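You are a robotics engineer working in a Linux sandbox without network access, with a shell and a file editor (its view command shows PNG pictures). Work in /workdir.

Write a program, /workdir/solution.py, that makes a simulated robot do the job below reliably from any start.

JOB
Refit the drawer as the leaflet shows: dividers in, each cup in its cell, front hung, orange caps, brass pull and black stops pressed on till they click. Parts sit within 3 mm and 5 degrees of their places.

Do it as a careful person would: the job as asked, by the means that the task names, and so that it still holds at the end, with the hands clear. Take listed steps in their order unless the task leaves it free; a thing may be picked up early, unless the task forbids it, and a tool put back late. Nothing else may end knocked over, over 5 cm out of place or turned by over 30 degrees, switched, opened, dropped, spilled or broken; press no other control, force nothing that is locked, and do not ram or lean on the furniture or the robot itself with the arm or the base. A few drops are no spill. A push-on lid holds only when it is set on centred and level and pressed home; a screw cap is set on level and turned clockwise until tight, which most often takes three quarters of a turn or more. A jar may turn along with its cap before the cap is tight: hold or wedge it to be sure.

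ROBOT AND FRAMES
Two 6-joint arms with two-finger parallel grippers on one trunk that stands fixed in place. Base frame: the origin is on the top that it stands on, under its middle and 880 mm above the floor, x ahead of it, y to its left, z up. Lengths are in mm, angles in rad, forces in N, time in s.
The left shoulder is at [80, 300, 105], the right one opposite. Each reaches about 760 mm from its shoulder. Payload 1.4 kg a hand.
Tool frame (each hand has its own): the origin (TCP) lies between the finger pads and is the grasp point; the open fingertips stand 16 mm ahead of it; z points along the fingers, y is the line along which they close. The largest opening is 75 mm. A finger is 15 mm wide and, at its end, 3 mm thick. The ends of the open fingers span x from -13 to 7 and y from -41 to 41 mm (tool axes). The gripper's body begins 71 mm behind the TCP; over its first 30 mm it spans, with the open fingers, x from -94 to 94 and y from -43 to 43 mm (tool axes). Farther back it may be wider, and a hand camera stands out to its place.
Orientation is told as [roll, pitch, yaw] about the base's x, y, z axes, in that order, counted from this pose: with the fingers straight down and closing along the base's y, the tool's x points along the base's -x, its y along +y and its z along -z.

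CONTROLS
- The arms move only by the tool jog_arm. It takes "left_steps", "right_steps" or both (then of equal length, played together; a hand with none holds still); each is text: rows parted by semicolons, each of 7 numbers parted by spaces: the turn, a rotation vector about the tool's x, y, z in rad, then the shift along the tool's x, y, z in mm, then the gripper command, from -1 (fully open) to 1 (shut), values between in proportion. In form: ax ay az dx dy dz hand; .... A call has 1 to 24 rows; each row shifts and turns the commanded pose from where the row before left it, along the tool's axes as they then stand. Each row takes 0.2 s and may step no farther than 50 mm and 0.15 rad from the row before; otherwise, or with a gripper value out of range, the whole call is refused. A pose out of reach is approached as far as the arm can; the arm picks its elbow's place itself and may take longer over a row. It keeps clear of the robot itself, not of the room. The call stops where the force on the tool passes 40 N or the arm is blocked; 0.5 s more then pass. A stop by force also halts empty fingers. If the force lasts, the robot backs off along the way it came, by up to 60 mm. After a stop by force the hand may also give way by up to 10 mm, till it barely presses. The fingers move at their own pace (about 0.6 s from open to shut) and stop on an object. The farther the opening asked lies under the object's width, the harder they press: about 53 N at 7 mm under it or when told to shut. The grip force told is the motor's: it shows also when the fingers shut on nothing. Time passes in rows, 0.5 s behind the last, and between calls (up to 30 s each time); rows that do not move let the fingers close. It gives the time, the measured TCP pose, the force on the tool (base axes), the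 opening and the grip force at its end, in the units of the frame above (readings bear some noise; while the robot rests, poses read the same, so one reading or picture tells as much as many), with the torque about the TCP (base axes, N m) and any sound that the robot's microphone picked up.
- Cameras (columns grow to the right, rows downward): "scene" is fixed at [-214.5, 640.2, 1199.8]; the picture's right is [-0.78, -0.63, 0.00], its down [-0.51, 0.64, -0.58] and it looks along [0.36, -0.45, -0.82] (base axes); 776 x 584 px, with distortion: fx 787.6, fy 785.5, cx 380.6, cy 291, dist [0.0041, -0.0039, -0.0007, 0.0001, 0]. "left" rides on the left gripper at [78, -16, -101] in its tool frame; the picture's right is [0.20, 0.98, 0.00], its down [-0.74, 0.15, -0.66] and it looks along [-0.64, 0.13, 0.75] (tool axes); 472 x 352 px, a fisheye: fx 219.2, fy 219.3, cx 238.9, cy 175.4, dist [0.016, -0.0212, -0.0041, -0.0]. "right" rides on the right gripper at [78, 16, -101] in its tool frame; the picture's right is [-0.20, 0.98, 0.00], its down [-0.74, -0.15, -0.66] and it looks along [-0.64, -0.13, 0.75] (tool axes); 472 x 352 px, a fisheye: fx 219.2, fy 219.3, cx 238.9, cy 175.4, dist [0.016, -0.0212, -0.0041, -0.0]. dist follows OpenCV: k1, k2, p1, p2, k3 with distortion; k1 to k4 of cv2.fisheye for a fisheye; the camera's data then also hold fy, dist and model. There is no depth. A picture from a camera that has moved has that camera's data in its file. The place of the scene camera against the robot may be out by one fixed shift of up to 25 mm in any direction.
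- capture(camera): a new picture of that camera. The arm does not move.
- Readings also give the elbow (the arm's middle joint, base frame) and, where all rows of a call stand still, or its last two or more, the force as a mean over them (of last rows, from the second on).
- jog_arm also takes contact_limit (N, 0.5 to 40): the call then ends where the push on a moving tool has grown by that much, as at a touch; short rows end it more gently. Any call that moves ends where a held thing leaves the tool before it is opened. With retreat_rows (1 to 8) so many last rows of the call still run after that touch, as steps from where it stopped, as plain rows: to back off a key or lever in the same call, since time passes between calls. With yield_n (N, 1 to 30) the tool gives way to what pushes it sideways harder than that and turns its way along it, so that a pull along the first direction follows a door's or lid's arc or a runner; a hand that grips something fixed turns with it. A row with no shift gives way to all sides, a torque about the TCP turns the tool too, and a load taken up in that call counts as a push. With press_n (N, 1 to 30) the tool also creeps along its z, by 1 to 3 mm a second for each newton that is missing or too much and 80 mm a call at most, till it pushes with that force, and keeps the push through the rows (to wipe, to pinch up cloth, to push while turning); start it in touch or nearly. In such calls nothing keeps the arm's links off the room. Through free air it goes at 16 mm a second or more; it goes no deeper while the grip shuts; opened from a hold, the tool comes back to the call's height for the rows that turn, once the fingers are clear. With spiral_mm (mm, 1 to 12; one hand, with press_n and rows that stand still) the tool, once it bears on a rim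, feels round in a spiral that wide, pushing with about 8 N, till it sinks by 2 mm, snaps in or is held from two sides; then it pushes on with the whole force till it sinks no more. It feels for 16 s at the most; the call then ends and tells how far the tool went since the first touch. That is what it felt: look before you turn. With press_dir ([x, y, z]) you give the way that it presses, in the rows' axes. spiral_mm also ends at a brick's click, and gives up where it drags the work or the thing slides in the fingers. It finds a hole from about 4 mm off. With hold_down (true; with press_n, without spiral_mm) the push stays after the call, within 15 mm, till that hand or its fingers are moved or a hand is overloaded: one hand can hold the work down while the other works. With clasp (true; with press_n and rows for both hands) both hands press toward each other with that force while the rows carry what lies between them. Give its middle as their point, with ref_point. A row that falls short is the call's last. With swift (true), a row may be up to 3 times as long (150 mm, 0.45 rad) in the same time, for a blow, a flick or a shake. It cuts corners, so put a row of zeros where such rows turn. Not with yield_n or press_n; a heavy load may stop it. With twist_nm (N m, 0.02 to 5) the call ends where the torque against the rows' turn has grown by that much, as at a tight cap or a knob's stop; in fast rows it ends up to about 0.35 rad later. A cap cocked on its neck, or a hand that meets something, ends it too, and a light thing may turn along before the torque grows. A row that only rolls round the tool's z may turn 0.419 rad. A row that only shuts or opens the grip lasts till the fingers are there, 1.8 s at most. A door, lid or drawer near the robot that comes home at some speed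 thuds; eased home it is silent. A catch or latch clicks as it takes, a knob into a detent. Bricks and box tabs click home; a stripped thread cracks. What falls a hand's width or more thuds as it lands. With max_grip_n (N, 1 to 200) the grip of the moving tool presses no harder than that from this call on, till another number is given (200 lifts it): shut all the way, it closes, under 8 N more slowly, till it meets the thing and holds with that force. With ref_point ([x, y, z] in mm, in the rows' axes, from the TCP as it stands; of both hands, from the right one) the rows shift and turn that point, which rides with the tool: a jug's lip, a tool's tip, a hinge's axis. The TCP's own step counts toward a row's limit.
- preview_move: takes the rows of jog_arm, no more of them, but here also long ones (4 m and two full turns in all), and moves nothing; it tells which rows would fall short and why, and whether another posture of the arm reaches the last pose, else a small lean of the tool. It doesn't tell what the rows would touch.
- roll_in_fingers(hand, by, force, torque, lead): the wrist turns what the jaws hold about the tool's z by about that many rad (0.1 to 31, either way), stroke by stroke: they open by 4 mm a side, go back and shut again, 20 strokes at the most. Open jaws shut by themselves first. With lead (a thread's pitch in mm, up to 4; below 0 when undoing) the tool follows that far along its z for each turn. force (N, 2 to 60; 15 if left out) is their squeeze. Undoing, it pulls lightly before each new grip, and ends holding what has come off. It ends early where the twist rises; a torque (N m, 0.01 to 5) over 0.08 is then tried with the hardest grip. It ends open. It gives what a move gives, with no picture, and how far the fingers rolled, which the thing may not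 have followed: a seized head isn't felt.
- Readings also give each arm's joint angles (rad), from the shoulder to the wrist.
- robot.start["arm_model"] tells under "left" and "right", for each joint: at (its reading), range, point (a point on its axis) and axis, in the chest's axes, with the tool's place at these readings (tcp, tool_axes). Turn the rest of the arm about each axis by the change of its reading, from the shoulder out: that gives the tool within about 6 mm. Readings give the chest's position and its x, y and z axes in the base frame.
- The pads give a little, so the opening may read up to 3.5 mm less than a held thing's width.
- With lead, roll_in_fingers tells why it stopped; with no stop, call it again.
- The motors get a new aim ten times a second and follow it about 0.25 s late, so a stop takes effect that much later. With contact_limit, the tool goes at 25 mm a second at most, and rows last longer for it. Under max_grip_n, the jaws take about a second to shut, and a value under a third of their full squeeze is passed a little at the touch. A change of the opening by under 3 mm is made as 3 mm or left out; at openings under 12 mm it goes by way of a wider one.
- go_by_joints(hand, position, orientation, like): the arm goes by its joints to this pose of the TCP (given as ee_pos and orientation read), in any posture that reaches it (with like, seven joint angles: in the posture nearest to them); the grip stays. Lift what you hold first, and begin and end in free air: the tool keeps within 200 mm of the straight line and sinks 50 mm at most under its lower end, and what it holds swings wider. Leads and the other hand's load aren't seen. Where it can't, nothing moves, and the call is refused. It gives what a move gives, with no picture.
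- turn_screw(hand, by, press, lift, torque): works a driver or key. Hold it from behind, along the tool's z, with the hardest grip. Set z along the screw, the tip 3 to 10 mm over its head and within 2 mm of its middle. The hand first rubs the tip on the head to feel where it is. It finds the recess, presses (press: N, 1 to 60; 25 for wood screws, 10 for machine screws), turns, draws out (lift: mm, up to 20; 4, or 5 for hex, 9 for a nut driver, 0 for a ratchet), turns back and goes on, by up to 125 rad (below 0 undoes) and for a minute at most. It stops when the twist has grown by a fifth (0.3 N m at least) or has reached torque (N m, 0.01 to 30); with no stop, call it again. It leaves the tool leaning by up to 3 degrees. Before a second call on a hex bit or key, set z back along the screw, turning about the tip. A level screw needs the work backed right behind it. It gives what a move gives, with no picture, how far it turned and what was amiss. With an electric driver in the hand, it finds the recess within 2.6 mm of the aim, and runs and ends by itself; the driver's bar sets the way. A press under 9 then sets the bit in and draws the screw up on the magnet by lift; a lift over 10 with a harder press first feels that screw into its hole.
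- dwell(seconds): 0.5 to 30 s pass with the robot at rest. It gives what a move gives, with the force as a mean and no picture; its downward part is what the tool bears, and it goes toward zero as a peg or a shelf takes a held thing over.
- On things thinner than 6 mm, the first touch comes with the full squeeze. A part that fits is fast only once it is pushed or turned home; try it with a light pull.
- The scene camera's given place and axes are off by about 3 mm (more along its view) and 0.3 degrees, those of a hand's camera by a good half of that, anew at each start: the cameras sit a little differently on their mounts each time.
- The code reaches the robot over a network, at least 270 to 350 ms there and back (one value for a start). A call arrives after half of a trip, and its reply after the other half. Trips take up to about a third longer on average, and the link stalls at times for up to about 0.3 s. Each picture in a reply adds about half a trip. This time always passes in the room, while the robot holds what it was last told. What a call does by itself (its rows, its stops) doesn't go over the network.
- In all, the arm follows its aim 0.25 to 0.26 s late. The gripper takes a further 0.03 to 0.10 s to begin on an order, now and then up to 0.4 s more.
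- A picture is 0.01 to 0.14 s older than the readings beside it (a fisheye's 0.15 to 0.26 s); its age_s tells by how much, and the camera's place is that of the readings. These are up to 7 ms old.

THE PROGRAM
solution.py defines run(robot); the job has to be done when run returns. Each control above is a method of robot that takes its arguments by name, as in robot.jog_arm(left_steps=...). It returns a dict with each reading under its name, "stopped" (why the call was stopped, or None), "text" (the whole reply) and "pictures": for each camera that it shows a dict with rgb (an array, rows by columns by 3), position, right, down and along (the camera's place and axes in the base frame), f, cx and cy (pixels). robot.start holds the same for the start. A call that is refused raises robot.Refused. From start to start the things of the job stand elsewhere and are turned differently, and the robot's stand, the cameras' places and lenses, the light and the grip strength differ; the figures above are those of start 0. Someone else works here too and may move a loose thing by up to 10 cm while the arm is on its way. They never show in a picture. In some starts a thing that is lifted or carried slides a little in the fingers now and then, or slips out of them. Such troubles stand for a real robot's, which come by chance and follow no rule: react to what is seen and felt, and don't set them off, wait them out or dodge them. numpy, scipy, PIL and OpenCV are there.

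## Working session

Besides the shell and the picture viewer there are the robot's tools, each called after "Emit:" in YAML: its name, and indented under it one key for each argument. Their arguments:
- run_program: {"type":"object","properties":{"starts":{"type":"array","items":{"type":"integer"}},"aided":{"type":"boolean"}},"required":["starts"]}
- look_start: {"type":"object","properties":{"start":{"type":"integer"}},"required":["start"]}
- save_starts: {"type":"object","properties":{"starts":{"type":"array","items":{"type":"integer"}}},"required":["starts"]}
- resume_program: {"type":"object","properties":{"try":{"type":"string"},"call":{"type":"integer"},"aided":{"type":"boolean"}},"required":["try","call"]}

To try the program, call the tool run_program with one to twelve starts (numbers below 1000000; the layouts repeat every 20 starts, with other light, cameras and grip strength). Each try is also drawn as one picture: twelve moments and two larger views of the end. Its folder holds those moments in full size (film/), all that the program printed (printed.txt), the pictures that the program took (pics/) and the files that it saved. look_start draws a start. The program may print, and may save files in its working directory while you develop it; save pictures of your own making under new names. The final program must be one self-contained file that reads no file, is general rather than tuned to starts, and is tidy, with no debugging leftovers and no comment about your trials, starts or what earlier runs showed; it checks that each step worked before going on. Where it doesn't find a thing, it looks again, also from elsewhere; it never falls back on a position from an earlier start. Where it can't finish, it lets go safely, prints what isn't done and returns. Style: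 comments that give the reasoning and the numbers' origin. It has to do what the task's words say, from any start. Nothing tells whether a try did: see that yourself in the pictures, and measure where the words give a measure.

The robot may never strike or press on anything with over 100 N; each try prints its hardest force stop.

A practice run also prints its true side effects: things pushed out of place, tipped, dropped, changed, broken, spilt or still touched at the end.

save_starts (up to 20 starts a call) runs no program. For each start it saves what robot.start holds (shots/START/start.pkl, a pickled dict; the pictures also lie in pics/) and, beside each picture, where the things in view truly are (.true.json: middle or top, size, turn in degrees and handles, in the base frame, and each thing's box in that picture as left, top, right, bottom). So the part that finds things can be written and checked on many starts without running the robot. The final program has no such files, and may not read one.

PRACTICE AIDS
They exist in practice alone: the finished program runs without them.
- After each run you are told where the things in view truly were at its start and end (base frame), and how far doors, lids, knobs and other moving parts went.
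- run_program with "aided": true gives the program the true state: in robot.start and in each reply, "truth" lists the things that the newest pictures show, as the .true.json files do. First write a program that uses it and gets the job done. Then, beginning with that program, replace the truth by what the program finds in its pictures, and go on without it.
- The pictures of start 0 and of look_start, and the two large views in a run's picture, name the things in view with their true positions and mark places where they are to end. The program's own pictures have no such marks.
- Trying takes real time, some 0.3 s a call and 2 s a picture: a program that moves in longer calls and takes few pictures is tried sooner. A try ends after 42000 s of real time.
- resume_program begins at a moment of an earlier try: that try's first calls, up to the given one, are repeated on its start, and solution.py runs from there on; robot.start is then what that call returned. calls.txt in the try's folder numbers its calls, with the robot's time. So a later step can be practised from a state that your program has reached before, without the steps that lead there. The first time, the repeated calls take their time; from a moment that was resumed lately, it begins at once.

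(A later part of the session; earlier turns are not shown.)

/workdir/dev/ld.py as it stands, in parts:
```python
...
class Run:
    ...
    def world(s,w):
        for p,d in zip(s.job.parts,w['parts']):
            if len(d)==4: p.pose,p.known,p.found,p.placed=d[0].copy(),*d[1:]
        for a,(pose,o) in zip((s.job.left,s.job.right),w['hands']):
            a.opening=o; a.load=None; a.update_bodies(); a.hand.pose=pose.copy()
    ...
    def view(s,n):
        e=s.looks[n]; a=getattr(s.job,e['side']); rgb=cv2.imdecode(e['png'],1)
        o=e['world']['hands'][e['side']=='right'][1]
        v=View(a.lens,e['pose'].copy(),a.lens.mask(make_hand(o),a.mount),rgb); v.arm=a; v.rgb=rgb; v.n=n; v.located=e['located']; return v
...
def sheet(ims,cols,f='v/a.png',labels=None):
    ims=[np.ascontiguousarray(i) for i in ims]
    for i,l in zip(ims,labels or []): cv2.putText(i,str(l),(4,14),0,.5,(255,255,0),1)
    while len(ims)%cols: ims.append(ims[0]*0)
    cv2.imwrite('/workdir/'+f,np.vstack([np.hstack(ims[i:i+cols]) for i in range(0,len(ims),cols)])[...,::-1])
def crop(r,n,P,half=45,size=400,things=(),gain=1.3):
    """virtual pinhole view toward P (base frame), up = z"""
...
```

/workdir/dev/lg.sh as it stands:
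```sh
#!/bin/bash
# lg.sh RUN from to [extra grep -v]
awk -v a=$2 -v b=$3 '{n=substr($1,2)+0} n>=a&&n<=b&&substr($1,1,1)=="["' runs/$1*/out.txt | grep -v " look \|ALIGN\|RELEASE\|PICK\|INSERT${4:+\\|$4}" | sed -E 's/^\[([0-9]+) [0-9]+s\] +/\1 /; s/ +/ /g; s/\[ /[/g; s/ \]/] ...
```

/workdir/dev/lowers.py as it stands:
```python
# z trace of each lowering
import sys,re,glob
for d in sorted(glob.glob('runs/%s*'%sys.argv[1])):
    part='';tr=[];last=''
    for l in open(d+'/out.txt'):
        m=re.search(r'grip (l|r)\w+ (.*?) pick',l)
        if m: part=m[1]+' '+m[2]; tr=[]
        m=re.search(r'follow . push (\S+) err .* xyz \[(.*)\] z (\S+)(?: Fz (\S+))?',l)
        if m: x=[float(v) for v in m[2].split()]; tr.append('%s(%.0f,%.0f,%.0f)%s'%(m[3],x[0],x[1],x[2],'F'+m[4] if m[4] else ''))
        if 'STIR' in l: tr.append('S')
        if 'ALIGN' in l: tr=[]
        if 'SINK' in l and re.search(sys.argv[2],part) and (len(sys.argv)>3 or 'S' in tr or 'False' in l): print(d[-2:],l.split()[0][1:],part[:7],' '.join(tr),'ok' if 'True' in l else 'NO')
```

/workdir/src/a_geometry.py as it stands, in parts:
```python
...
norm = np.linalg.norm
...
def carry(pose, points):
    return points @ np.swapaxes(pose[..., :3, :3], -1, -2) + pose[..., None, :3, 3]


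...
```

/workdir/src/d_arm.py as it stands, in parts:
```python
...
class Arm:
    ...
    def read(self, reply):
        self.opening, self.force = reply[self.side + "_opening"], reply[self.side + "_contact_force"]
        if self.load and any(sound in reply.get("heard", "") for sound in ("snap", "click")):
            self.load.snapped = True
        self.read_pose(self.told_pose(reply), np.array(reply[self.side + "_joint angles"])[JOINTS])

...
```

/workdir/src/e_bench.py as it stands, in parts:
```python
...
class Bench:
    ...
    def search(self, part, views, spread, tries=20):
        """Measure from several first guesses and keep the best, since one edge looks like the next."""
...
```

```bash
cd /workdir; tail -3 runs/023_start57/out.txt | cut -c1-200; tail -c 400 runs/023_start57/printed.txt; tail -2 runs/023_start57/calls.txt | cut -c1-200; grep -n "=== STEP 1[23]" runs/023_start5[5-6]/out.txt; W=190 dev/lg.sh 023_start55 560 601 "route"
```

```text
[654 1202s]    <preview_move> None right hand would fall short: row 1, 2 (row 1: the arm would meet the robot's body; short by 9.0 mm and 0.07 rad; no clear posture reaches the last pose from here; it
[655 1202s]    <preview_move> None right hand would fall short: row 1, 2 (row 1: the arm would meet the robot's body; short by 9.0 mm and 0.07 rad; no clear posture reaches the last pose from here; it
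[656 1202s]    <preview_move> None right hand would fall short: row 1, 2 (row 1: the arm would meet the robot's body; short by 9.0 mm and 0.07 rad; no clear posture reaches the last pose from here; it
Trying again, since the orange cap is not where it was.
Trying again, since the orange cap is not where it was.
655 1205.9 s preview_move
656 1206.2 s preview_move
runs/023_start55/out.txt:505:[521 1024s] === STEP 12 real 2383
runs/023_start55/out.txt:566:[582 1120s] === STEP 13 real 2666
runs/023_start56/out.txt:499:[518 1002s] === STEP 12 real 2314
runs/023_start56/out.txt:555:[574 1082s] === STEP 13 real 2462
561 measure orange cap 2 fit 0.5 moved [1.0 1.1 -1.2 12.3 -21.3 0.1] at [212.7 -124.5 101.5] [0.9 -1.4 0.]
564 measure orange cap 2 fit 0.4 moved [-0.5 0.0 0.5 0.5 -0.8 0.0] at [210.4 -125.4 105.] [0.1 -0.2 0.1]
565 follow r push 0 err [1 1 -5 5 -2 1] xyz [-0.3 0.4 1.1 0.8 1.7 -0.2] z 94.1 Fz 0
567 measure orange cap 2 fit 0.5 moved [0.4 0.1 -0.2 6.0 -11.8 0.1] at [210.7 -125.3 93.7] [0.4 -0.6 0.]
567 SINK True offset [0.6 0.6 5.0] [5.0 5.0]
567 PRESS
568 follow r push 6 err [-2 0 -9 2 -2 -1] xyz [1.4 1.2 1.8 6. -3.3 -0.5] z 90.4 Fz 10
569 follow r push 10 err [-2 -1 -4 -3 -1 -1] xyz [1.4 1.2 0.7 6.9 -4.7 -0.5] z 89.3 Fz 13
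570 follow r push 14 err [-2 -1 -3 -4 -1 -1] xyz [1.4 1.2 0.4 6.9 -4.7 -0.5] z 89.0 Fz 15
571 follow r push 18 err [-2 -1 -3 -5 -1 -1] xyz [1.5 1.2 0.3 7.1 -5. -0.5] z 88.9 Fz 17
572 follow r push 22 err [-2 -1 -3 -6 -1 -2] xyz [1.7 1.3 0.2 7.8 -5.8 0.3] z 88.8 Fz 21
573 follow r push 26 err [-2 -1 -1 -8 1 -2] xyz [2. 1.2 -0.3 6.7 -7.7 0.6] z 88.3 Fz 25
574 follow r push 30 err [-2 -1 -1 -12 1 -2] xyz [2.6 1.7 -0.5 9.2 -10.3 0.7] z 88.0 Fz 26
575 follow r push 34 err [-2 3 0 -15 3 -2] xyz [3. 1.9 -1.6 7.2 -10.1 0.8] z 87.0 Fz 28
576 follow r push 38 err [-2 -3 5 -18 3 -2] xyz [2.7 1.5 -1.7 9.8 -12.7 0.8] z 86.9 Fz 30
577 <jog_arm> None heard: snap
577 follow r push 42 err [-2 18 1 -14 3 -2] xyz [2.7 1.5 -4.9 -5.1 1.8 0.8] z 83.7 Fz 34
579 opening r 25 -> 24.7
582 search orange cap 2 fit 0.4 moved [0.9 -0.2 -0.0 0.7 0.5 -0.] at [213.6 -124.8 83.6] [-0.3 0.1 0.]
582 CHECK yes
582 === STEP 13 real 2666
588 <preview_move> None right hand would fall short: row 2 (row 2: the arm would meet the robot's body; short by 31.0 mm and 0.0 rad; no clear posture reaches the last pose from here; it doe
589 <preview_move> None right hand would fall short: row 2 (row 2: the arm would meet the robot's body; short by 28.0 mm and 0.0 rad; no clear posture reaches the last pose from here; it doe
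590 <preview_move> None right hand would fall short: row 2 (row 2: the arm would meet the robot's body; short by 26.0 mm and 0.0 rad; no clear posture reaches the last pose from here; it doe
591 <preview_move> None right hand would fall short: row 1, 2 (row 1: the arm would meet the robot's body; short by 22.0 mm and 0.105 rad; no clear posture reaches the last pose from here; i
592 <preview_move> None right hand would fall short: row 1, 2 (row 1: the arm would meet the robot's body; short by 22.0 mm and 0.105 rad; no clear posture reaches the last pose from here; i
593 <preview_move> None right hand would fall short: row 1, 2 (row 1: the arm would meet the robot's body; short by 22.0 mm and 0.105 rad; no clear posture reaches the last pose from here; i
594 grip left orange cap pick [250.2 -208.4 36.4] [-0.1 -25.9 -94.7] w 16 place [210. 130.8 108.] [0. -25.8 -90.] final
595 opening l 36 -> 36.0
600 search orange cap 1 fit 0.0 moved [0. 0. 0. 0. 0. 0.] at [249.8 -213.2 17.] [-0.2 0.1 -4.8]
600 SETBACK the orange cap is not where it was
601 <jog_arm> None left hand out of reach, approached as far as the arm can: row 1 (row 1: the arm would meet the other arm; short by 4.0 mm and 0.017 rad)
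601 Traceback (most recent call last):
601 END real 2695
```

```bash
cd /workdir && for s in 54 55 56 57 58 60 61; do echo == $s; awk '/=== STEP 12/{f=1} /=== STEP 14/{f=0} f' runs/023_start$s/out.txt | grep "grip \|search\|DETECT\|SINK\|CHECK" | sed -E 's/^\[([0-9]+) [0-9]+s\] +/\1 /; s/ +/ /g; s/\[ /[/g; s/ \]/]/g; s/orange cap //; s/moved \[[^]]*\]//; s/w 16 //' | cut -c1-110 | awk '/grip/{g++} g>=2' | head -12; done
```

```text
== 54
581 grip left pick [249.2 -208.3 36.8] [0.1 -25.6 -81.4] place [210. 130.8 108.] [0. -25.8 -90.] final
587 search 1 fit 0.00  at [249.9 -213. 17.4] [0.2 -0.1 8.7]
601 DETECT [251. -213.7 16.2] [-0.4 -0.1 -24.6]
608 grip left pick [250.6 -208.8 35.6] [-0.1 -26.2 -84.5] place [210. 130.8 108.] [0. -25.8 -90.] final
614 search 1 fit 0.00  at [251. -213.7 16.2] [-0.4 -0.1 -24.6]
628 DETECT [250.7 -213.7 16.1] [0.2 0. -2.3]
635 grip left pick [250.9 -207.5 34.7] [-0. -34.2 -92.3] place [203.8 126. 107.2] [0. -34.4 -0.] final
641 search 1 fit 0.00  at [250.7 -213.7 16.1] [0.2 0. -2.3]
655 DETECT [250.8 -213.5 16.5] [-0.1 -0. -6.8]
662 grip left pick [251.3 -208.8 35.9] [0. -25.9 -96.8] place [210. 130.8 108.] [0. -25.8 -90.] final
668 search 1 fit 0.00  at [250.8 -213.5 16.5] [-0.1 -0. -6.8]
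682 DETECT [250.8 -213.6 16.3] [0.2 -0. -0.9]
== 55
594 grip left pick [250.2 -208.4 36.4] [-0.1 -25.9 -94.7] place [210. 130.8 108.] [0. -25.8 -90.] final
600 search 1 fit 0.00  at [249.8 -213.2 17.] [-0.2 0.1 -4.8]
== 56
586 grip left pick [250. -208. 36.] [0.1 -25.8 -92.9] place [210. 130.8 108.] [0. -25.8 -90.] final
592 search 1 fit 0.00  at [249.8 -212.8 16.6] [-0.1 -0.1 -2.9]
606 DETECT [250.1 -214.5 16.1] [-0. 0. 8.9]
613 grip left pick [249.3 -209.7 35.5] [-0. -25.8 -81.1] place [210. 130.8 108.] [0. -25.8 -90.] final
619 search 1 fit 0.00  at [250.1 -214.5 16.1] [-0. 0. 8.9]
633 DETECT [250.3 -214.3 16.1] [0.2 0.2 3.5]
640 grip left pick [250. -208.1 34.7] [-0.2 -34.2 -86.3] place [203.8 126. 107.2] [0. -34.4 -0.] final
646 search 1 fit 0.00  at [250.3 -214.3 16.1] [0.2 0.2 3.5]
660 DETECT [250.8 -214.3 15.9] [-0.2 -0.1 -15.8]
666 grip left pick [252.1 -209.6 35.3] [0.1 -26. -105.9] place [210. 130.8 108.] [0. -25.8 -90.] final
672 search 1 fit 0.00  at [250.8 -214.3 15.9] [-0.2 -0.1 -15.8]
== 57
601 grip left pick [249.1 -207.8 36.4] [0.1 -25.9 -85.6] place [210. 130.8 108.] [0. -25.8 -90.] final
607 search 1 fit 0.00  at [249.5 -212.6 17.] [-0.1 -0.1 4.4]
621 DETECT [250.6 -213.1 16.4] [0. 0.1 -25.1]
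628 grip left pick [250.2 -208.4 35.8] [-0.1 -25.7 -85.1] place [210. 130.8 108.] [0. -25.8 -90.] final
634 search 1 fit 0.00  at [250.6 -213.1 16.4] [0. 0.1 -25.1]
648 DETECT [250.8 -213.4 16.4] [-0.2 0.1 -13.8]
== 58
647 grip right pick [249.4 -212.7 36.8] [-0.2 -0.3 -12.] place [84. 107.8 20.5] [0. -0. 83.5] RELAY
652 search 1 fit 0.48  at [249.8 -213.8 16.3] [-0.1 -0.4 -14.3]
666 search 1 fit 0.47  at [83.3 108.2 -0.] [0. 0. 83.5]
679 grip left pick [80.7 110.1 20.] [-0. -17.2 -36.5] place [207.2 127.6 108.6] [0. -17.2 -30.] final
684 search 1 fit 0.42  at [84.1 106.2 -0.] [0. 0. 83.7]
702 search 2 fit 0.57  at [209.4 126.6 91.8] [5.3 -4.2 89.6]
702 SINK True offset [0.14 0.03 3.1] [3.16 3.05]
717 search 2 fit 0.34  at [204.6 128.5 84.1] [0.4 -1.4 89.5]
717 CHECK yes
== 60
589 grip left pick [250. -208.2 36.5] [-0.1 -25.8 -95.4] place [210. 130.8 108.] [0. -25.8 -90.] final
595 search 1 fit 0.00  at [249.5 -213. 17.1] [-0. 0.1 -5.5]
609 DETECT [250.9 -214. 16.1] [0. 0. 0.3]
616 grip left pick [250.9 -207.8 34.7] [-0. -34.4 -89.7] place [203.8 126. 107.2] [0. -34.4 -0.] final
622 search 1 fit 0.00  at [250.9 -214. 16.1] [0. 0. 0.3]
636 DETECT [251. -214.1 15.9] [-0.1 0.2 -12.9]
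649 grip left pick [252.1 -209.4 35.3] [-0.2 -25.9 -102.8] place [210. 130.8 108.] [0. -25.8 -90.] final
655 search 1 fit 0.00  at [251. -214.1 15.9] [-0.1 0.2 -12.9]
== 61
607 grip left pick [249.9 -208.1 36.7] [-0.2 -25.7 -85.6] place [210. 130.8 108.] [0. -25.8 -90.] final
613 search 1 fit 0.00  at [250.2 -212.8 17.3] [0. 0.2 4.3]
```

```bash
cd /workdir && cat > dev/step.sh <<'E'
#!/bin/bash
# step.sh RUN STEP [grep -v]
awk -v s=$2 '/=== STEP/{f=($5==s)} f' runs/$1*/out.txt | grep -v " look \|ALIGN\|RELEASE\|PICK\|INSERT\|preview_move\| route \| opening${3:+\\|$3}" | sed -E 's/^\[([0-9]+) [0-9]+s\] +/\1 /; s/ +/ /g; s/\[ /[/g; s/ \]/]/g; s/(\.[0-9])[0-9]([] ])/\1\2/g; s/(orange cap|black stop|brass pull|long divider|short divider) //; s/err \[[^]]*\] //; s/(moved \[[^ ]+ [^ ]+ [^ ]+) [^]]*\]/\1]/; s/(xyz \[[^ ]+ [^ ]+ [^ ]+) [^]]*\]/\1]/; s/follow //; s/measure/m/' | cut -c1-${W:-150}
E
chmod +x dev/step.sh; echo 59; dev/step.sh 023_start59 12 | head -34; echo 54; dev/step.sh 023_start54 15 | head -50
```

```text
59
544 === STEP 12 real 2346
559 grip right pick [247.8 -258.2 37.7] [0.2 -8.3 -7.3] w 16 place [208.6 -126.8 109.] [0. -8.6 30.] final
564 search 1 fit 0.4 moved [-0.9 -0.2 -0.0] at [248.4 -258.6 17.3] [0.2 0.3 -7.2]
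571 m 1 fit 0.5 moved [-0.5 -0.5 0.7] at [210.1 -128.3 130.9] [0. 0.5 30.1]
579 m 2 fit 0.3 moved [1.9 0.9 -1.0] at [211.6 -125.4 103.9] [-0. -0.2 29.9]
579 search 2 fit 0.4 moved [0.3 0.1 -0.5] at [211.9 -125.3 103.4] [-0. -0.3 29.9]
582 m 2 fit 0.4 moved [0.5 0.2 -0.6] at [210.3 -125.8 103.6] [-0.2 0.1 30.2]
583 r push 0 xyz [0.9 0.6 1.1] z 94.1 Fz 2
585 m 2 fit 0.3 moved [0.1 0.1 -0.0] at [211.5 -125.4 94.2] [-0. -0.2 30.]
585 search 2 fit 0.3 moved [0.2 -0.4 -0.0] at [211.8 -125.8 94.1] [-0.2 2.2 29.7]
585 search 2 fit 0.5 moved [1.4 1.3 -9.1] at [213.2 -124.5 84.9] [-0.5 -20.4 30.5]
585 SINK True offset [0.8 0.1 -4.1] [-3.6 -4.6]
585 PRESS
589 r push 6 xyz [-0.4 -0.3 -3.5] z 85.1 Fz -0
590 r push 10 xyz [0.5 0.4 -4.3] z 84.3 Fz 3
591 r push 14 xyz [0.6 0.5 -4.5] z 84.1 Fz 5
592 r push 18 xyz [0.7 1. -4.8] z 83.8 Fz 8
593 r push 22 xyz [1. 1.2 -5.3] z 83.2 Fz 11
594 r push 26 xyz [1.1 1.3 -5.5] z 83.1 Fz 16
595 r push 30 xyz [0.6 0.8 -7.5] z 81.1 Fz 15
596 r push 34 xyz [0.5 0.7 -9.8] z 78.8 Fz 20
597 r push 38 xyz [0.6 0.8 -10.1] z 78.6 Fz 23
598 <jog_arm> None heard: snap
598 r push 42 xyz [0.4 0.7 -11.2] z 77.4 Fz 23
605 SETBACK no grip on the can be reached
605 SETBACK no grip on the can be reached
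605 SETBACK no grip on the can be reached
605 SETBACK no grip on the can be reached
605 SETBACK no grip on the can be reached
605 SETBACK no grip on the can be reached
605 SETBACK no grip on the can be reached
605 SETBACK no grip on the can be reached
605 SETBACK no grip on the can be reached
605 SETBACK no grip on the can be reached
54
954 === STEP 15 real 3395
969 grip right pick [246.6 -305.4 34.5] [0.1 -17.4 -21.6] w 18 place [403.4 -122.8 105.8] [0. -17.2 60.] final
974 search 1 fit 0.5 moved [0.6 -0.0 -0.5] at [250.3 -306.6 13.9] [-0. -0.3 20.2]
981 m 1 fit 0.4 moved [0.4 0.1 0.0] at [403. -120.2 130.4] [0. -0.3 89.7]
981 search 1 fit 0.3 moved [0.1 0.0 -0.0] at [403.2 -120.1 130.4] [-0. -0.4 89.7]
981 search 1 fit 0.4 moved [0.1 -0.2 0.2] at [403.2 -120.4 130.7] [7.7 12.8 90.9]
990 m 2 fit 0.3 moved [-0.6 0.7 -0.5] at [403.8 -118.6 99.5] [0.1 0.2 90.1]
990 search 2 fit 0.3 moved [-0.2 0.7 0.2] at [403.5 -117.8 99.7] [-2.6 -3.4 89.7]
990 search 2 fit 0.4 moved [2.5 4.4 9.1] at [406.1 -113.4 108.8] [-9.4 -15.2 91.2]
994 m 2 fit 0.3 moved [-0.3 -0.8 0.7] at [404.9 -120.9 102.5] [-0.2 -0.3 90.]
994 search 2 fit 0.4 moved [-2.4 -2.7 3.7] at [402.4 -123.6 106.2] [-1.7 -2.7 90.1]
997 m 2 fit 0.2 moved [0.1 0.1 0.1] at [404. -117.9 103.8] [-0.1 -0.5 89.8]
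997 search 2 fit 0.3 moved [1.4 3.2 -3.7] at [405.5 -114.6 100.] [-0.4 0.5 90.2]
997 search 2 fit 0.3 moved [-0.1 2.9 16.8] at [405.4 -111.6 116.9] [3.9 6.7 90.3]
1000 m 2 fit 0.3 moved [-0.3 -0.3 1.2] at [403.6 -115.2 118.7] [-1.6 -2. 90.4]
1000 search 2 fit 0.3 moved [-0.0 -0.1 0.2] at [403.5 -115.4 119.] [-1.7 -2.2 90.4]
1000 search 2 fit 0.4 moved [-0.0 1.1 3.4] at [403.5 -114. 122.2] [-8.7 -13.7 91.4]
1002 r push 0 xyz [2.2 10.8 30.2] z 120.3 Fz 20
1003 r push 3 xyz [3.1 11.1 29.8] z 120.0 Fz 19
1005 m 2 fit 0.2 moved [-0.3 -0.5 -0.7] at [407.5 -110.5 120.1] [-3.7 -4.1 90.4]
1005 search 2 fit 0.3 moved [-5.9 -6.0 -2.1] at [401.5 -116.6 118.] [-2.4 -2.7 90.4]
1005 search 2 fit 0.5 moved [-9.0 -11.2 11.1] at [392.5 -127.8 129.1] [0.8 4.5 90.9]
1005 SINK False offset [-12.4 -7.2 43.3] [43.3 43.3]
1010 m 2 fit 0.3 moved [-0.2 0.9 -1.1] at [392.6 -128.5 127.3] [-0. 1.5 89.2]
1010 search 2 fit 0.3 moved [-1.4 -3.5 0.8] at [391.2 -132. 128.2] [-3.3 -4.2 89.6]
1010 search 2 fit 0.4 moved [-1.6 -3. 3.1] at [390.9 -131.5 130.4] [-2. 0.5 89.6]
1013 m 2 fit 0.3 moved [-0.3 -0.9 -1.1] at [392.9 -131.1 129.4] [-0.4 0.5 89.3]
1013 search 2 fit 0.3 moved [-0.7 -0.8 0.5] at [392.2 -131.9 129.9] [-0.3 0.7 89.3]
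1013 search 2 fit 0.4 moved [-0.9 -0.2 0.3] at [391.3 -132.2 130.3] [4.7 9. 90.]
1016 m 2 fit 0.3 moved [0.7 1.1 -2.2] at [393.3 -131.3 123.3] [0.6 0.2 88.6]
1016 search 2 fit 0.3 moved [0.2 0.3 -0.3] at [393.5 -131. 123.] [0.7 0.4 88.6]
1016 search 2 fit 0.5 moved [-1.6 -5.5 6.4] at [391.7 -136.9 129.8] [-2.6 -4.2 88.5]
1019 m 2 fit 0.3 moved [-0.0 -0.1 0.2] at [407.6 -116.3 100.1] [-0.9 -1.1 90.9]
1019 search 2 fit 0.3 moved [-1.7 -3.2 2.3] at [405.9 -119.5 102.4] [-0.1 -1.4 90.4]
1019 search 2 fit 0.3 moved [-2.5 -5.7 -6.4] at [403.4 -125.3 96.] [-5.3 -9.1 90.7]
1020 r push 0 xyz [1.1 2.1 13.8] z 102.1 Fz 18
1021 r push 3 xyz [1.1 1.9 13.3] z 101.5 Fz 18
1023 m 2 fit 0.2 moved [-0.0 -0.4 0.3] at [405.6 -119. 101.9] [-1.3 -1.1 90.1]
1023 search 2 fit 0.3 moved [2.4 5.9 -7.6] at [408. -113. 94.3] [0.4 2.4 89.9]
1023 search 2 fit 0.4 moved [2.9 2.0 0.6] at [410.9 -111. 95.] [1.2 3.4 90.]
1023 SINK False offset [6. 9.4 9.1] [9.1 9.1]
1028 m 2 fit 0.2 moved [-0.2 0.0 -1.2] at [410.7 -113.5 92.3] [-0.4 -0.8 90.9]
1028 search 2 fit 0.3 moved [3.9 5.0 -2.1] at [414.6 -108.4 90.1] [-0.7 -1.4 91.]
1028 search 2 fit 0.4 moved [-4.9 -6.9 -0.9] at [409.7 -115.4 89.2] [-3.2 -6.6 90.7]
1031 m 2 fit 0.4 moved [-0.7 -1.2 -1.3] at [408.6 -114.5 90.5] [-0.5 -1.7 90.7]
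1031 search 2 fit 0.3 moved [1.4 3.0 3.0] at [410.1 -111.5 93.5] [2. 2.7 91.1]
1031 search 2 fit 0.4 moved [2.2 3.3 4.2] at [410.9 -111.1 94.7] [6.6 10.3 92.2]
1034 m 2 fit 0.3 moved [-0.3 -0.2 -0.7] at [407.8 -124.1 91.2] [-0.5 0.9 90.2]
1034 search 2 fit 0.4 moved [3.0 6.4 4.7] at [410.9 -117.7 95.9] [0.5 2. 90.6]
1037 m 2 fit 0.4 moved [0.0 -0.0 0.3] at [411.1 -118.7 95.1] [-0.3 0.3 90.2]
```

```bash
cd /workdir && cat > dev/t.py <<'E'
exec(open('/workdir/dev/ld.py').read())
ims=[];L=[]
for name,n in (('023_start54',990),('023_start59',585),('023_start58',None)):
    r=Run(name)
    ms=[e for e in r.log if e['k']=='measure' and len(e['views'])==2 and (e['n']==n or (n is None and r.job.parts[e['part']].name=='black stop'))]
    e=ms[0]; r.world(e['world']); p=r.job.parts[e['part']]; P=carry(p.pose,p.size[None]*(0,0,.5))[0]+(297,0,0)
    for k in e['views']: ims+=[crop(r,k,P,30,300),crop(r,k,P,30,300,[p])]; L+=[k,'%.0f'%norm(r.view(k).pose[:3,3]-p.pose[:3,3])]
sheet(ims,4,labels=L)
E
python3 dev/t.py
```

```text
(no output)
```

View /workdir/v/a.png

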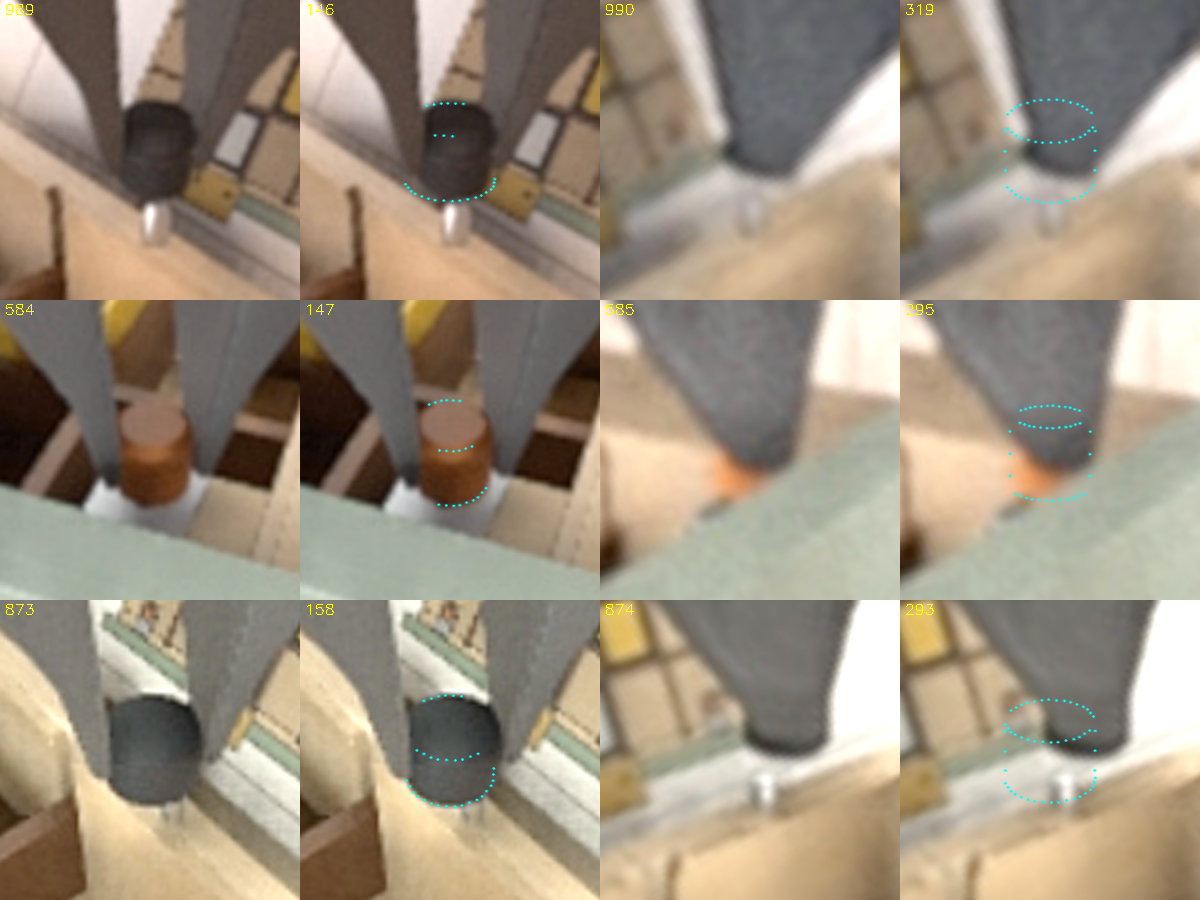

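```bash
cd /workdir && cat > dev/push.py <<'E'
import sys,re,glob
for d in sorted(glob.glob('runs/%s*'%sys.argv[1])):
    step=0; out={}
    for l in open(d+'/out.txt'):
        m=re.search(r'=== STEP (\d+)',l)
        if m: step=int(m[1]); continue
        if step<12: continue
        o=out.setdefault(step,[])
        if 'SINK' in l: m=re.search(r'SINK (\w+) offset \[(.*?)\]',l); o.append(m[1][0]+'('+','.join('%.1f'%float(v) for v in m[2].split())+')')
        elif 'PRESS' in l: press=True; last=None
        elif 'snap' in l and 'heard' in l: o.append('SNAP'); o.append(None)
        elif 'follow' in l and ' push ' in l:
            m=re.search(r'push (\S+).* z (\S+) Fz (\S+)',l)
            if o and o[-1] is None: o[-1]='%s/%s after %s'%(m[1],m[3],last)
            last='%s/%s'%(m[1],m[3])
        elif 'SETBACK' in l: o.append('S!')
        elif 'opening' in l and ' 0 -> ' in l and float(l.split()[-1])>5: o.append('w'+l.split()[-1])
    print(d[-2:])
    for k,v in out.items(): print('   ',k,' '.join(map(str,v))[:170])
E
python3 dev/push.py 023; grep -h "INSERT" -A400 runs/023_start58/out.txt | grep -c . ; dev/step.sh 023_start58 15 | grep -v "^[0-9]* search\|^[0-9]* m " | head -30
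```

```text
54
    12 w14.5 T(-1.8,-0.4,6.4) SNAP 14/20 after 10/17
    13 S! S! S! S! S! S! S! S! w14.8 w14.5 F(1.9,-2.0,9.8) T(-0.3,0.1,6.1) SNAP 30/28 after 26/28
    14 w40.0 T(0.3,0.1,2.3) SNAP 22/20 after 18/14
    15 w13.8 F(-12.4,-7.3,43.3) F(6.0,9.4,9.1) F(0.0,-5.3,10.8) F(8.0,5.3,3.6) S! S! S! S! S! S! S! S! S! S! S!
55
    12 w14.8 T(0.6,0.6,5.1) SNAP 42/34 after 38/30
    13 S!
56
    12 w14.7 T(1.0,0.4,4.5) SNAP 18/20 after 14/16
    13 S! S! S! S!
57
    12 w14.6 T(1.3,0.1,3.9) SNAP 30/26 after 26/23
    13 S! S!
58
    12 w14.4 T(1.0,0.1,3.1) SNAP 38/29 after 34/28
    13 w14.4 w14.8 T(0.1,0.0,3.1) SNAP 38/30 after 34/26
    14 w39.8 T(0.7,0.9,1.6) SNAP 34/24 after 30/21
    15 S! w14.0 T(-0.2,-0.6,3.5) S! F(-0.0,0.7,10.2) F(0.1,0.5,10.4) F(0.4,0.1,10.2) T(0.7,0.5,3.1) S! w13.7 F(-1.6,-0.6,6.7) F(0.1,0.1,13.4) F(-0.8,-1.5,7.2) F(0.6,0.9,13.6) F(
59
    12 w14.8 T(0.8,0.2,-4.2) SNAP 42/23 after 38/23 S! S! S! S! S! S! S! S! S! S! S!
60
    12 w14.6 T(0.5,0.7,3.6) SNAP 14/15 after 10/12
    13 S! S! S!
61
    12 w14.5 T(0.7,0.5,2.9) SNAP 34/29 after 30/26
    13 S!
992
820 === STEP 15 real 3125
829 grip right pick [192. -212.1 35.3] [0.1 -8.6 -55.9] w 18 place [404.2 -121.4 106.2] [0. -8.6 60.] final
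834 SETBACK the is not where it was
837 FIND black stop
848 DETECT [192.4 -213.1 15.3] [-0.1 -0.2 -3.9]
854 grip right pick [191. -212.2 35.7] [0. -8.8 -33.9] w 18 place [404.2 -121.4 106.2] [0. -8.6 60.] final
878 r push 0 xyz [0.4 -0.1 -0.6] z 88.4 Fz 2
880 SINK True offset [-0.1 -0.5 3.5] [3.5 3.5]
880 PRESS
881 r push 6 xyz [-0.2 -0.3 2.1] z 87.9 Fz 10
882 r push 10 xyz [-0.2 0. 1.8] z 87.6 Fz 14
883 r push 14 xyz [-0.3 -0. 0.9] z 86.7 Fz 12
884 r push 18 xyz [-0.3 -0. 0.5] z 86.3 Fz 16
885 r push 22 xyz [-0.4 0.1 0.] z 85.8 Fz 20
886 r push 26 xyz [-0.4 0.1 -0.3] z 85.5 Fz 21
887 r push 30 xyz [-0.5 0.3 -0.7] z 85.1 Fz 22
888 r push 34 xyz [-1.6 -0.2 -5.1] z 80.6 Fz 25
889 r push 38 xyz [-1.7 -0.3 -6.7] z 79.0 Fz 25
890 r push 42 xyz [-1.9 -0.2 -7.3] z 78.3 Fz 30
891 r push 46 xyz [-2.2 -0.1 -8.1] z 77.6 Fz 33
892 <jog_arm> stopped in row 4 (right hand): the arm was blocked; the commanded pose is now the md one stopped in row 4 (right hand): the arm was bloc
892 SETBACK the right arm stopped: stopped in row 4 (right hand): the arm was blocked; the commanded pose is now the md one
896 grip right pick [401.5 -123.7 125.8] [-0.3 -8.5 60.1] w 18 place [398.7 -122. 110.8] [-1.1 -9.4 30.2] final
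919 r push 0 xyz [-0.4 -0.3 6.5] z 95.6 Fz 4
920 r push 3 xyz [-0.6 0.1 5.8] z 94.8 Fz 8
922 SINK False offset [-0.0 0.7 10.2] [10.2 10.2]
931 r push 0 xyz [-0.2 0.7 7.4] z 96.4 Fz 5
932 r push 3 xyz [-0.2 0.9 6.4] z 95.5 Fz 9
934 SINK False offset [0.0 0.5 10.4] [10.4 10.4]
940 r push 0 xyz [0.2 0. 7.5] z 96.6 Fz 5
```

```bash
cd /workdir && grep -B3 "SETBACK the black stop is not where" runs/023_start58/out.txt | cut -c1-170; grep -B3 -A16 "SETBACK the red cup" runs/023_start61/out.txt | grep -v "route\|look" | cut -c1-170; grep -B6 "SETBACK the left arm finds no place" runs/023_start61/out.txt | cut -c1-220;  grep -B4 "SETBACK the right arm finds no place" runs/023_start54/out.txt | cut -c1-220; grep -h PLAN runs/023*/out.txt | cut -d' ' -f3- | sort | uniq -c; python3 dev/lowers.py 023 . | tail -12 | cut -c1-150
```

```text
[831 1502s]  route r to [ 192.  -212.1   64.9] [  0.1  -8.6 -55.9] ok
[834 1510s]  look r [0.42] 1 innov [ 1.3   0.21 -0.52  1.23 -5.4  -0.64]
[834 1510s]  search black stop 1 fit 0.00 moved [0. 0. 0. 0. 0. 0.] at [ 192.9 -213.5   14.9] [ 0.  -0.1  4.1]
[834 1510s] SETBACK the black stop is not where it was
[340 682s]  search red cup 1 fit 0.13 moved [ 5.17  4.97 -0.05 -2.05 -3.96 -7.01] at [ 319.6 -303.6   16.5] [ 0.4 -0.4  0. ]
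[340 682s] SETBACK the red cup is not where it was
[343 689s] FIND red cup
[354 703s]   DETECT red cup [ 312.6 -223.    16.9] [-0.  -0.  -0.5]
[355 703s] grip right red cup pick [ 312.5 -227.4   72.9] [ -0.  -25.8  89.5] w 60 place [297.   55.7  86. ] [  0.  -25.8  90. ] final
[355 703s] PICK red cup
[356 707s]  opening r 75 -> 74.9
[360 716s]  search red cup 1 fit 0.49 moved [-0.41 -0.43 -0.23  1.52  4.86 -2.93] at [ 312.1 -223.5   16.7] [ 0.1  0.3 -0.6]
[498 1002s]  opening r 0 -> 17.8
[499 1005s] INSERT
[500 1005s]  route r to [154.   -0.5 139.3] [-0.  -8.6 90. ] ok
[503 1016s]  look r [0.5] 1 innov [-0.65  0.64  0.04  1.23  0.67 -0.32]
[503 1016s]  measure front 1 fit 0.50 moved [-0.4   1.32  0.39  5.29  8.79  2.34] at [153.4   3.2  59.7] [ 0.4  0.7 -0. ]
[504 1018s]  opening l 0 -> 0.0
[504 1018s] SETBACK the left arm finds no place to look from
[108 229s]  look l [0.45] 1 innov [0.8  0.14 0.21 3.9  1.3  0.81]
[108 229s]  measure long divider 1 fit 0.33 moved [ 0.34 -1.34 -0.08  1.19 -4.59 -3.52] at [262.9  -0.4 118.9] [  0.4   2.2 -90. ]
[108 229s]  search long divider 1 fit 0.51 moved [ -0.23  -7.35   3.53 -24.93  -1.37   0.93] at [262.7  -7.8 122.5] [  0.5   0.8 -89.9]
[109 231s]  opening r 0 -> 0.0
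[109 231s] SETBACK the right arm finds no place to look from
      8 PLAN {'red': (0.0, 60.0), 'blue': (68.5, 0.0), 'yellow': (0.0, -60.0), 'white': (-68.5, 0.0)}
58 1042 r black 99.5(0,1,10)F5 99.0(0,1,10)F11 NO
58 1054 r black 99.6(1,-1,11)F6 99.0(1,-0,10)F12 NO
58 1063 r black 99.3(-0,-0,10)F4 98.8(1,0,10)F4 NO
59 125 l long  82.5(-1,1,5)F3 79.0(-1,2,1)F4 S 76.3(-2,3,-2)F2 NO
59 348 r blue  77.5(1,0,-0)F1 67.0(-1,-2,3)F4 63.6(0,-0,10)F10 S 54.3(-2,0,-7)F-2 35.8(-1,0,-5)F1 31.2(-1,0,1)F1 ok
59 434 r yello 77.6(1,-1,-0)F2 66.2(1,-2,3)F4 62.2(2,1,10)F11 61.3(2,1,12)F12 S 55.7(-1,2,-3)F-2 41.1(-0,2,-1)F2 30.7(-0,2,1)F1 ok
60 333 r blue  79.1(-1,0,1)F0 65.6(-2,-2,0)F3 64.4(1,-2,12)F7 S 61.9(-2,-2,-0)F-1 47.3(-2,-1,-1)F0 32.8(-1,-2,-1)F1 30.1(-1,-2,0)F1 ok
60 375 r red c 77.0(1,-1,-1)F1 66.3(-0,-2,3)F4 63.5(2,-2,11)F10 S 55.1(-2,-0,-6)F-2 38.4(-2,-0,-3)F1 31.4(-1,0,1)F2 ok
60 420 r yello 77.9(1,-1,0)F2 65.4(1,-1,2)F5 62.1(1,0,10)F11 S 55.1(-0,1,-5)F-2 38.9(-0,0,-2)F2 30.2(-0,0,0)F4 ok
60 459 r white 77.9(0,-0,0)F1 66.9(-1,-1,3)F4 64.6(-0,-1,12)F9 S 59.6(-1,-0,-2)F-2 47.2(-0,-0,1)F0 31.2(-0,-0,-2)F3 ok
60 525 r front 36.8(-3,-1,2)F-0 S 31.9(-3,-1,-3)F-2 28.4(-1,-0,-1)F-1 ok
61 325 r blue  79.3(1,-0,2)F2 65.8(-1,-2,-0)F3 64.3(-0,-1,12)F7 S 58.9(-2,-0,-3)F-3 42.8(-2,-1,-3)F1 30.9(-1,-0,1)F3 ok
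```

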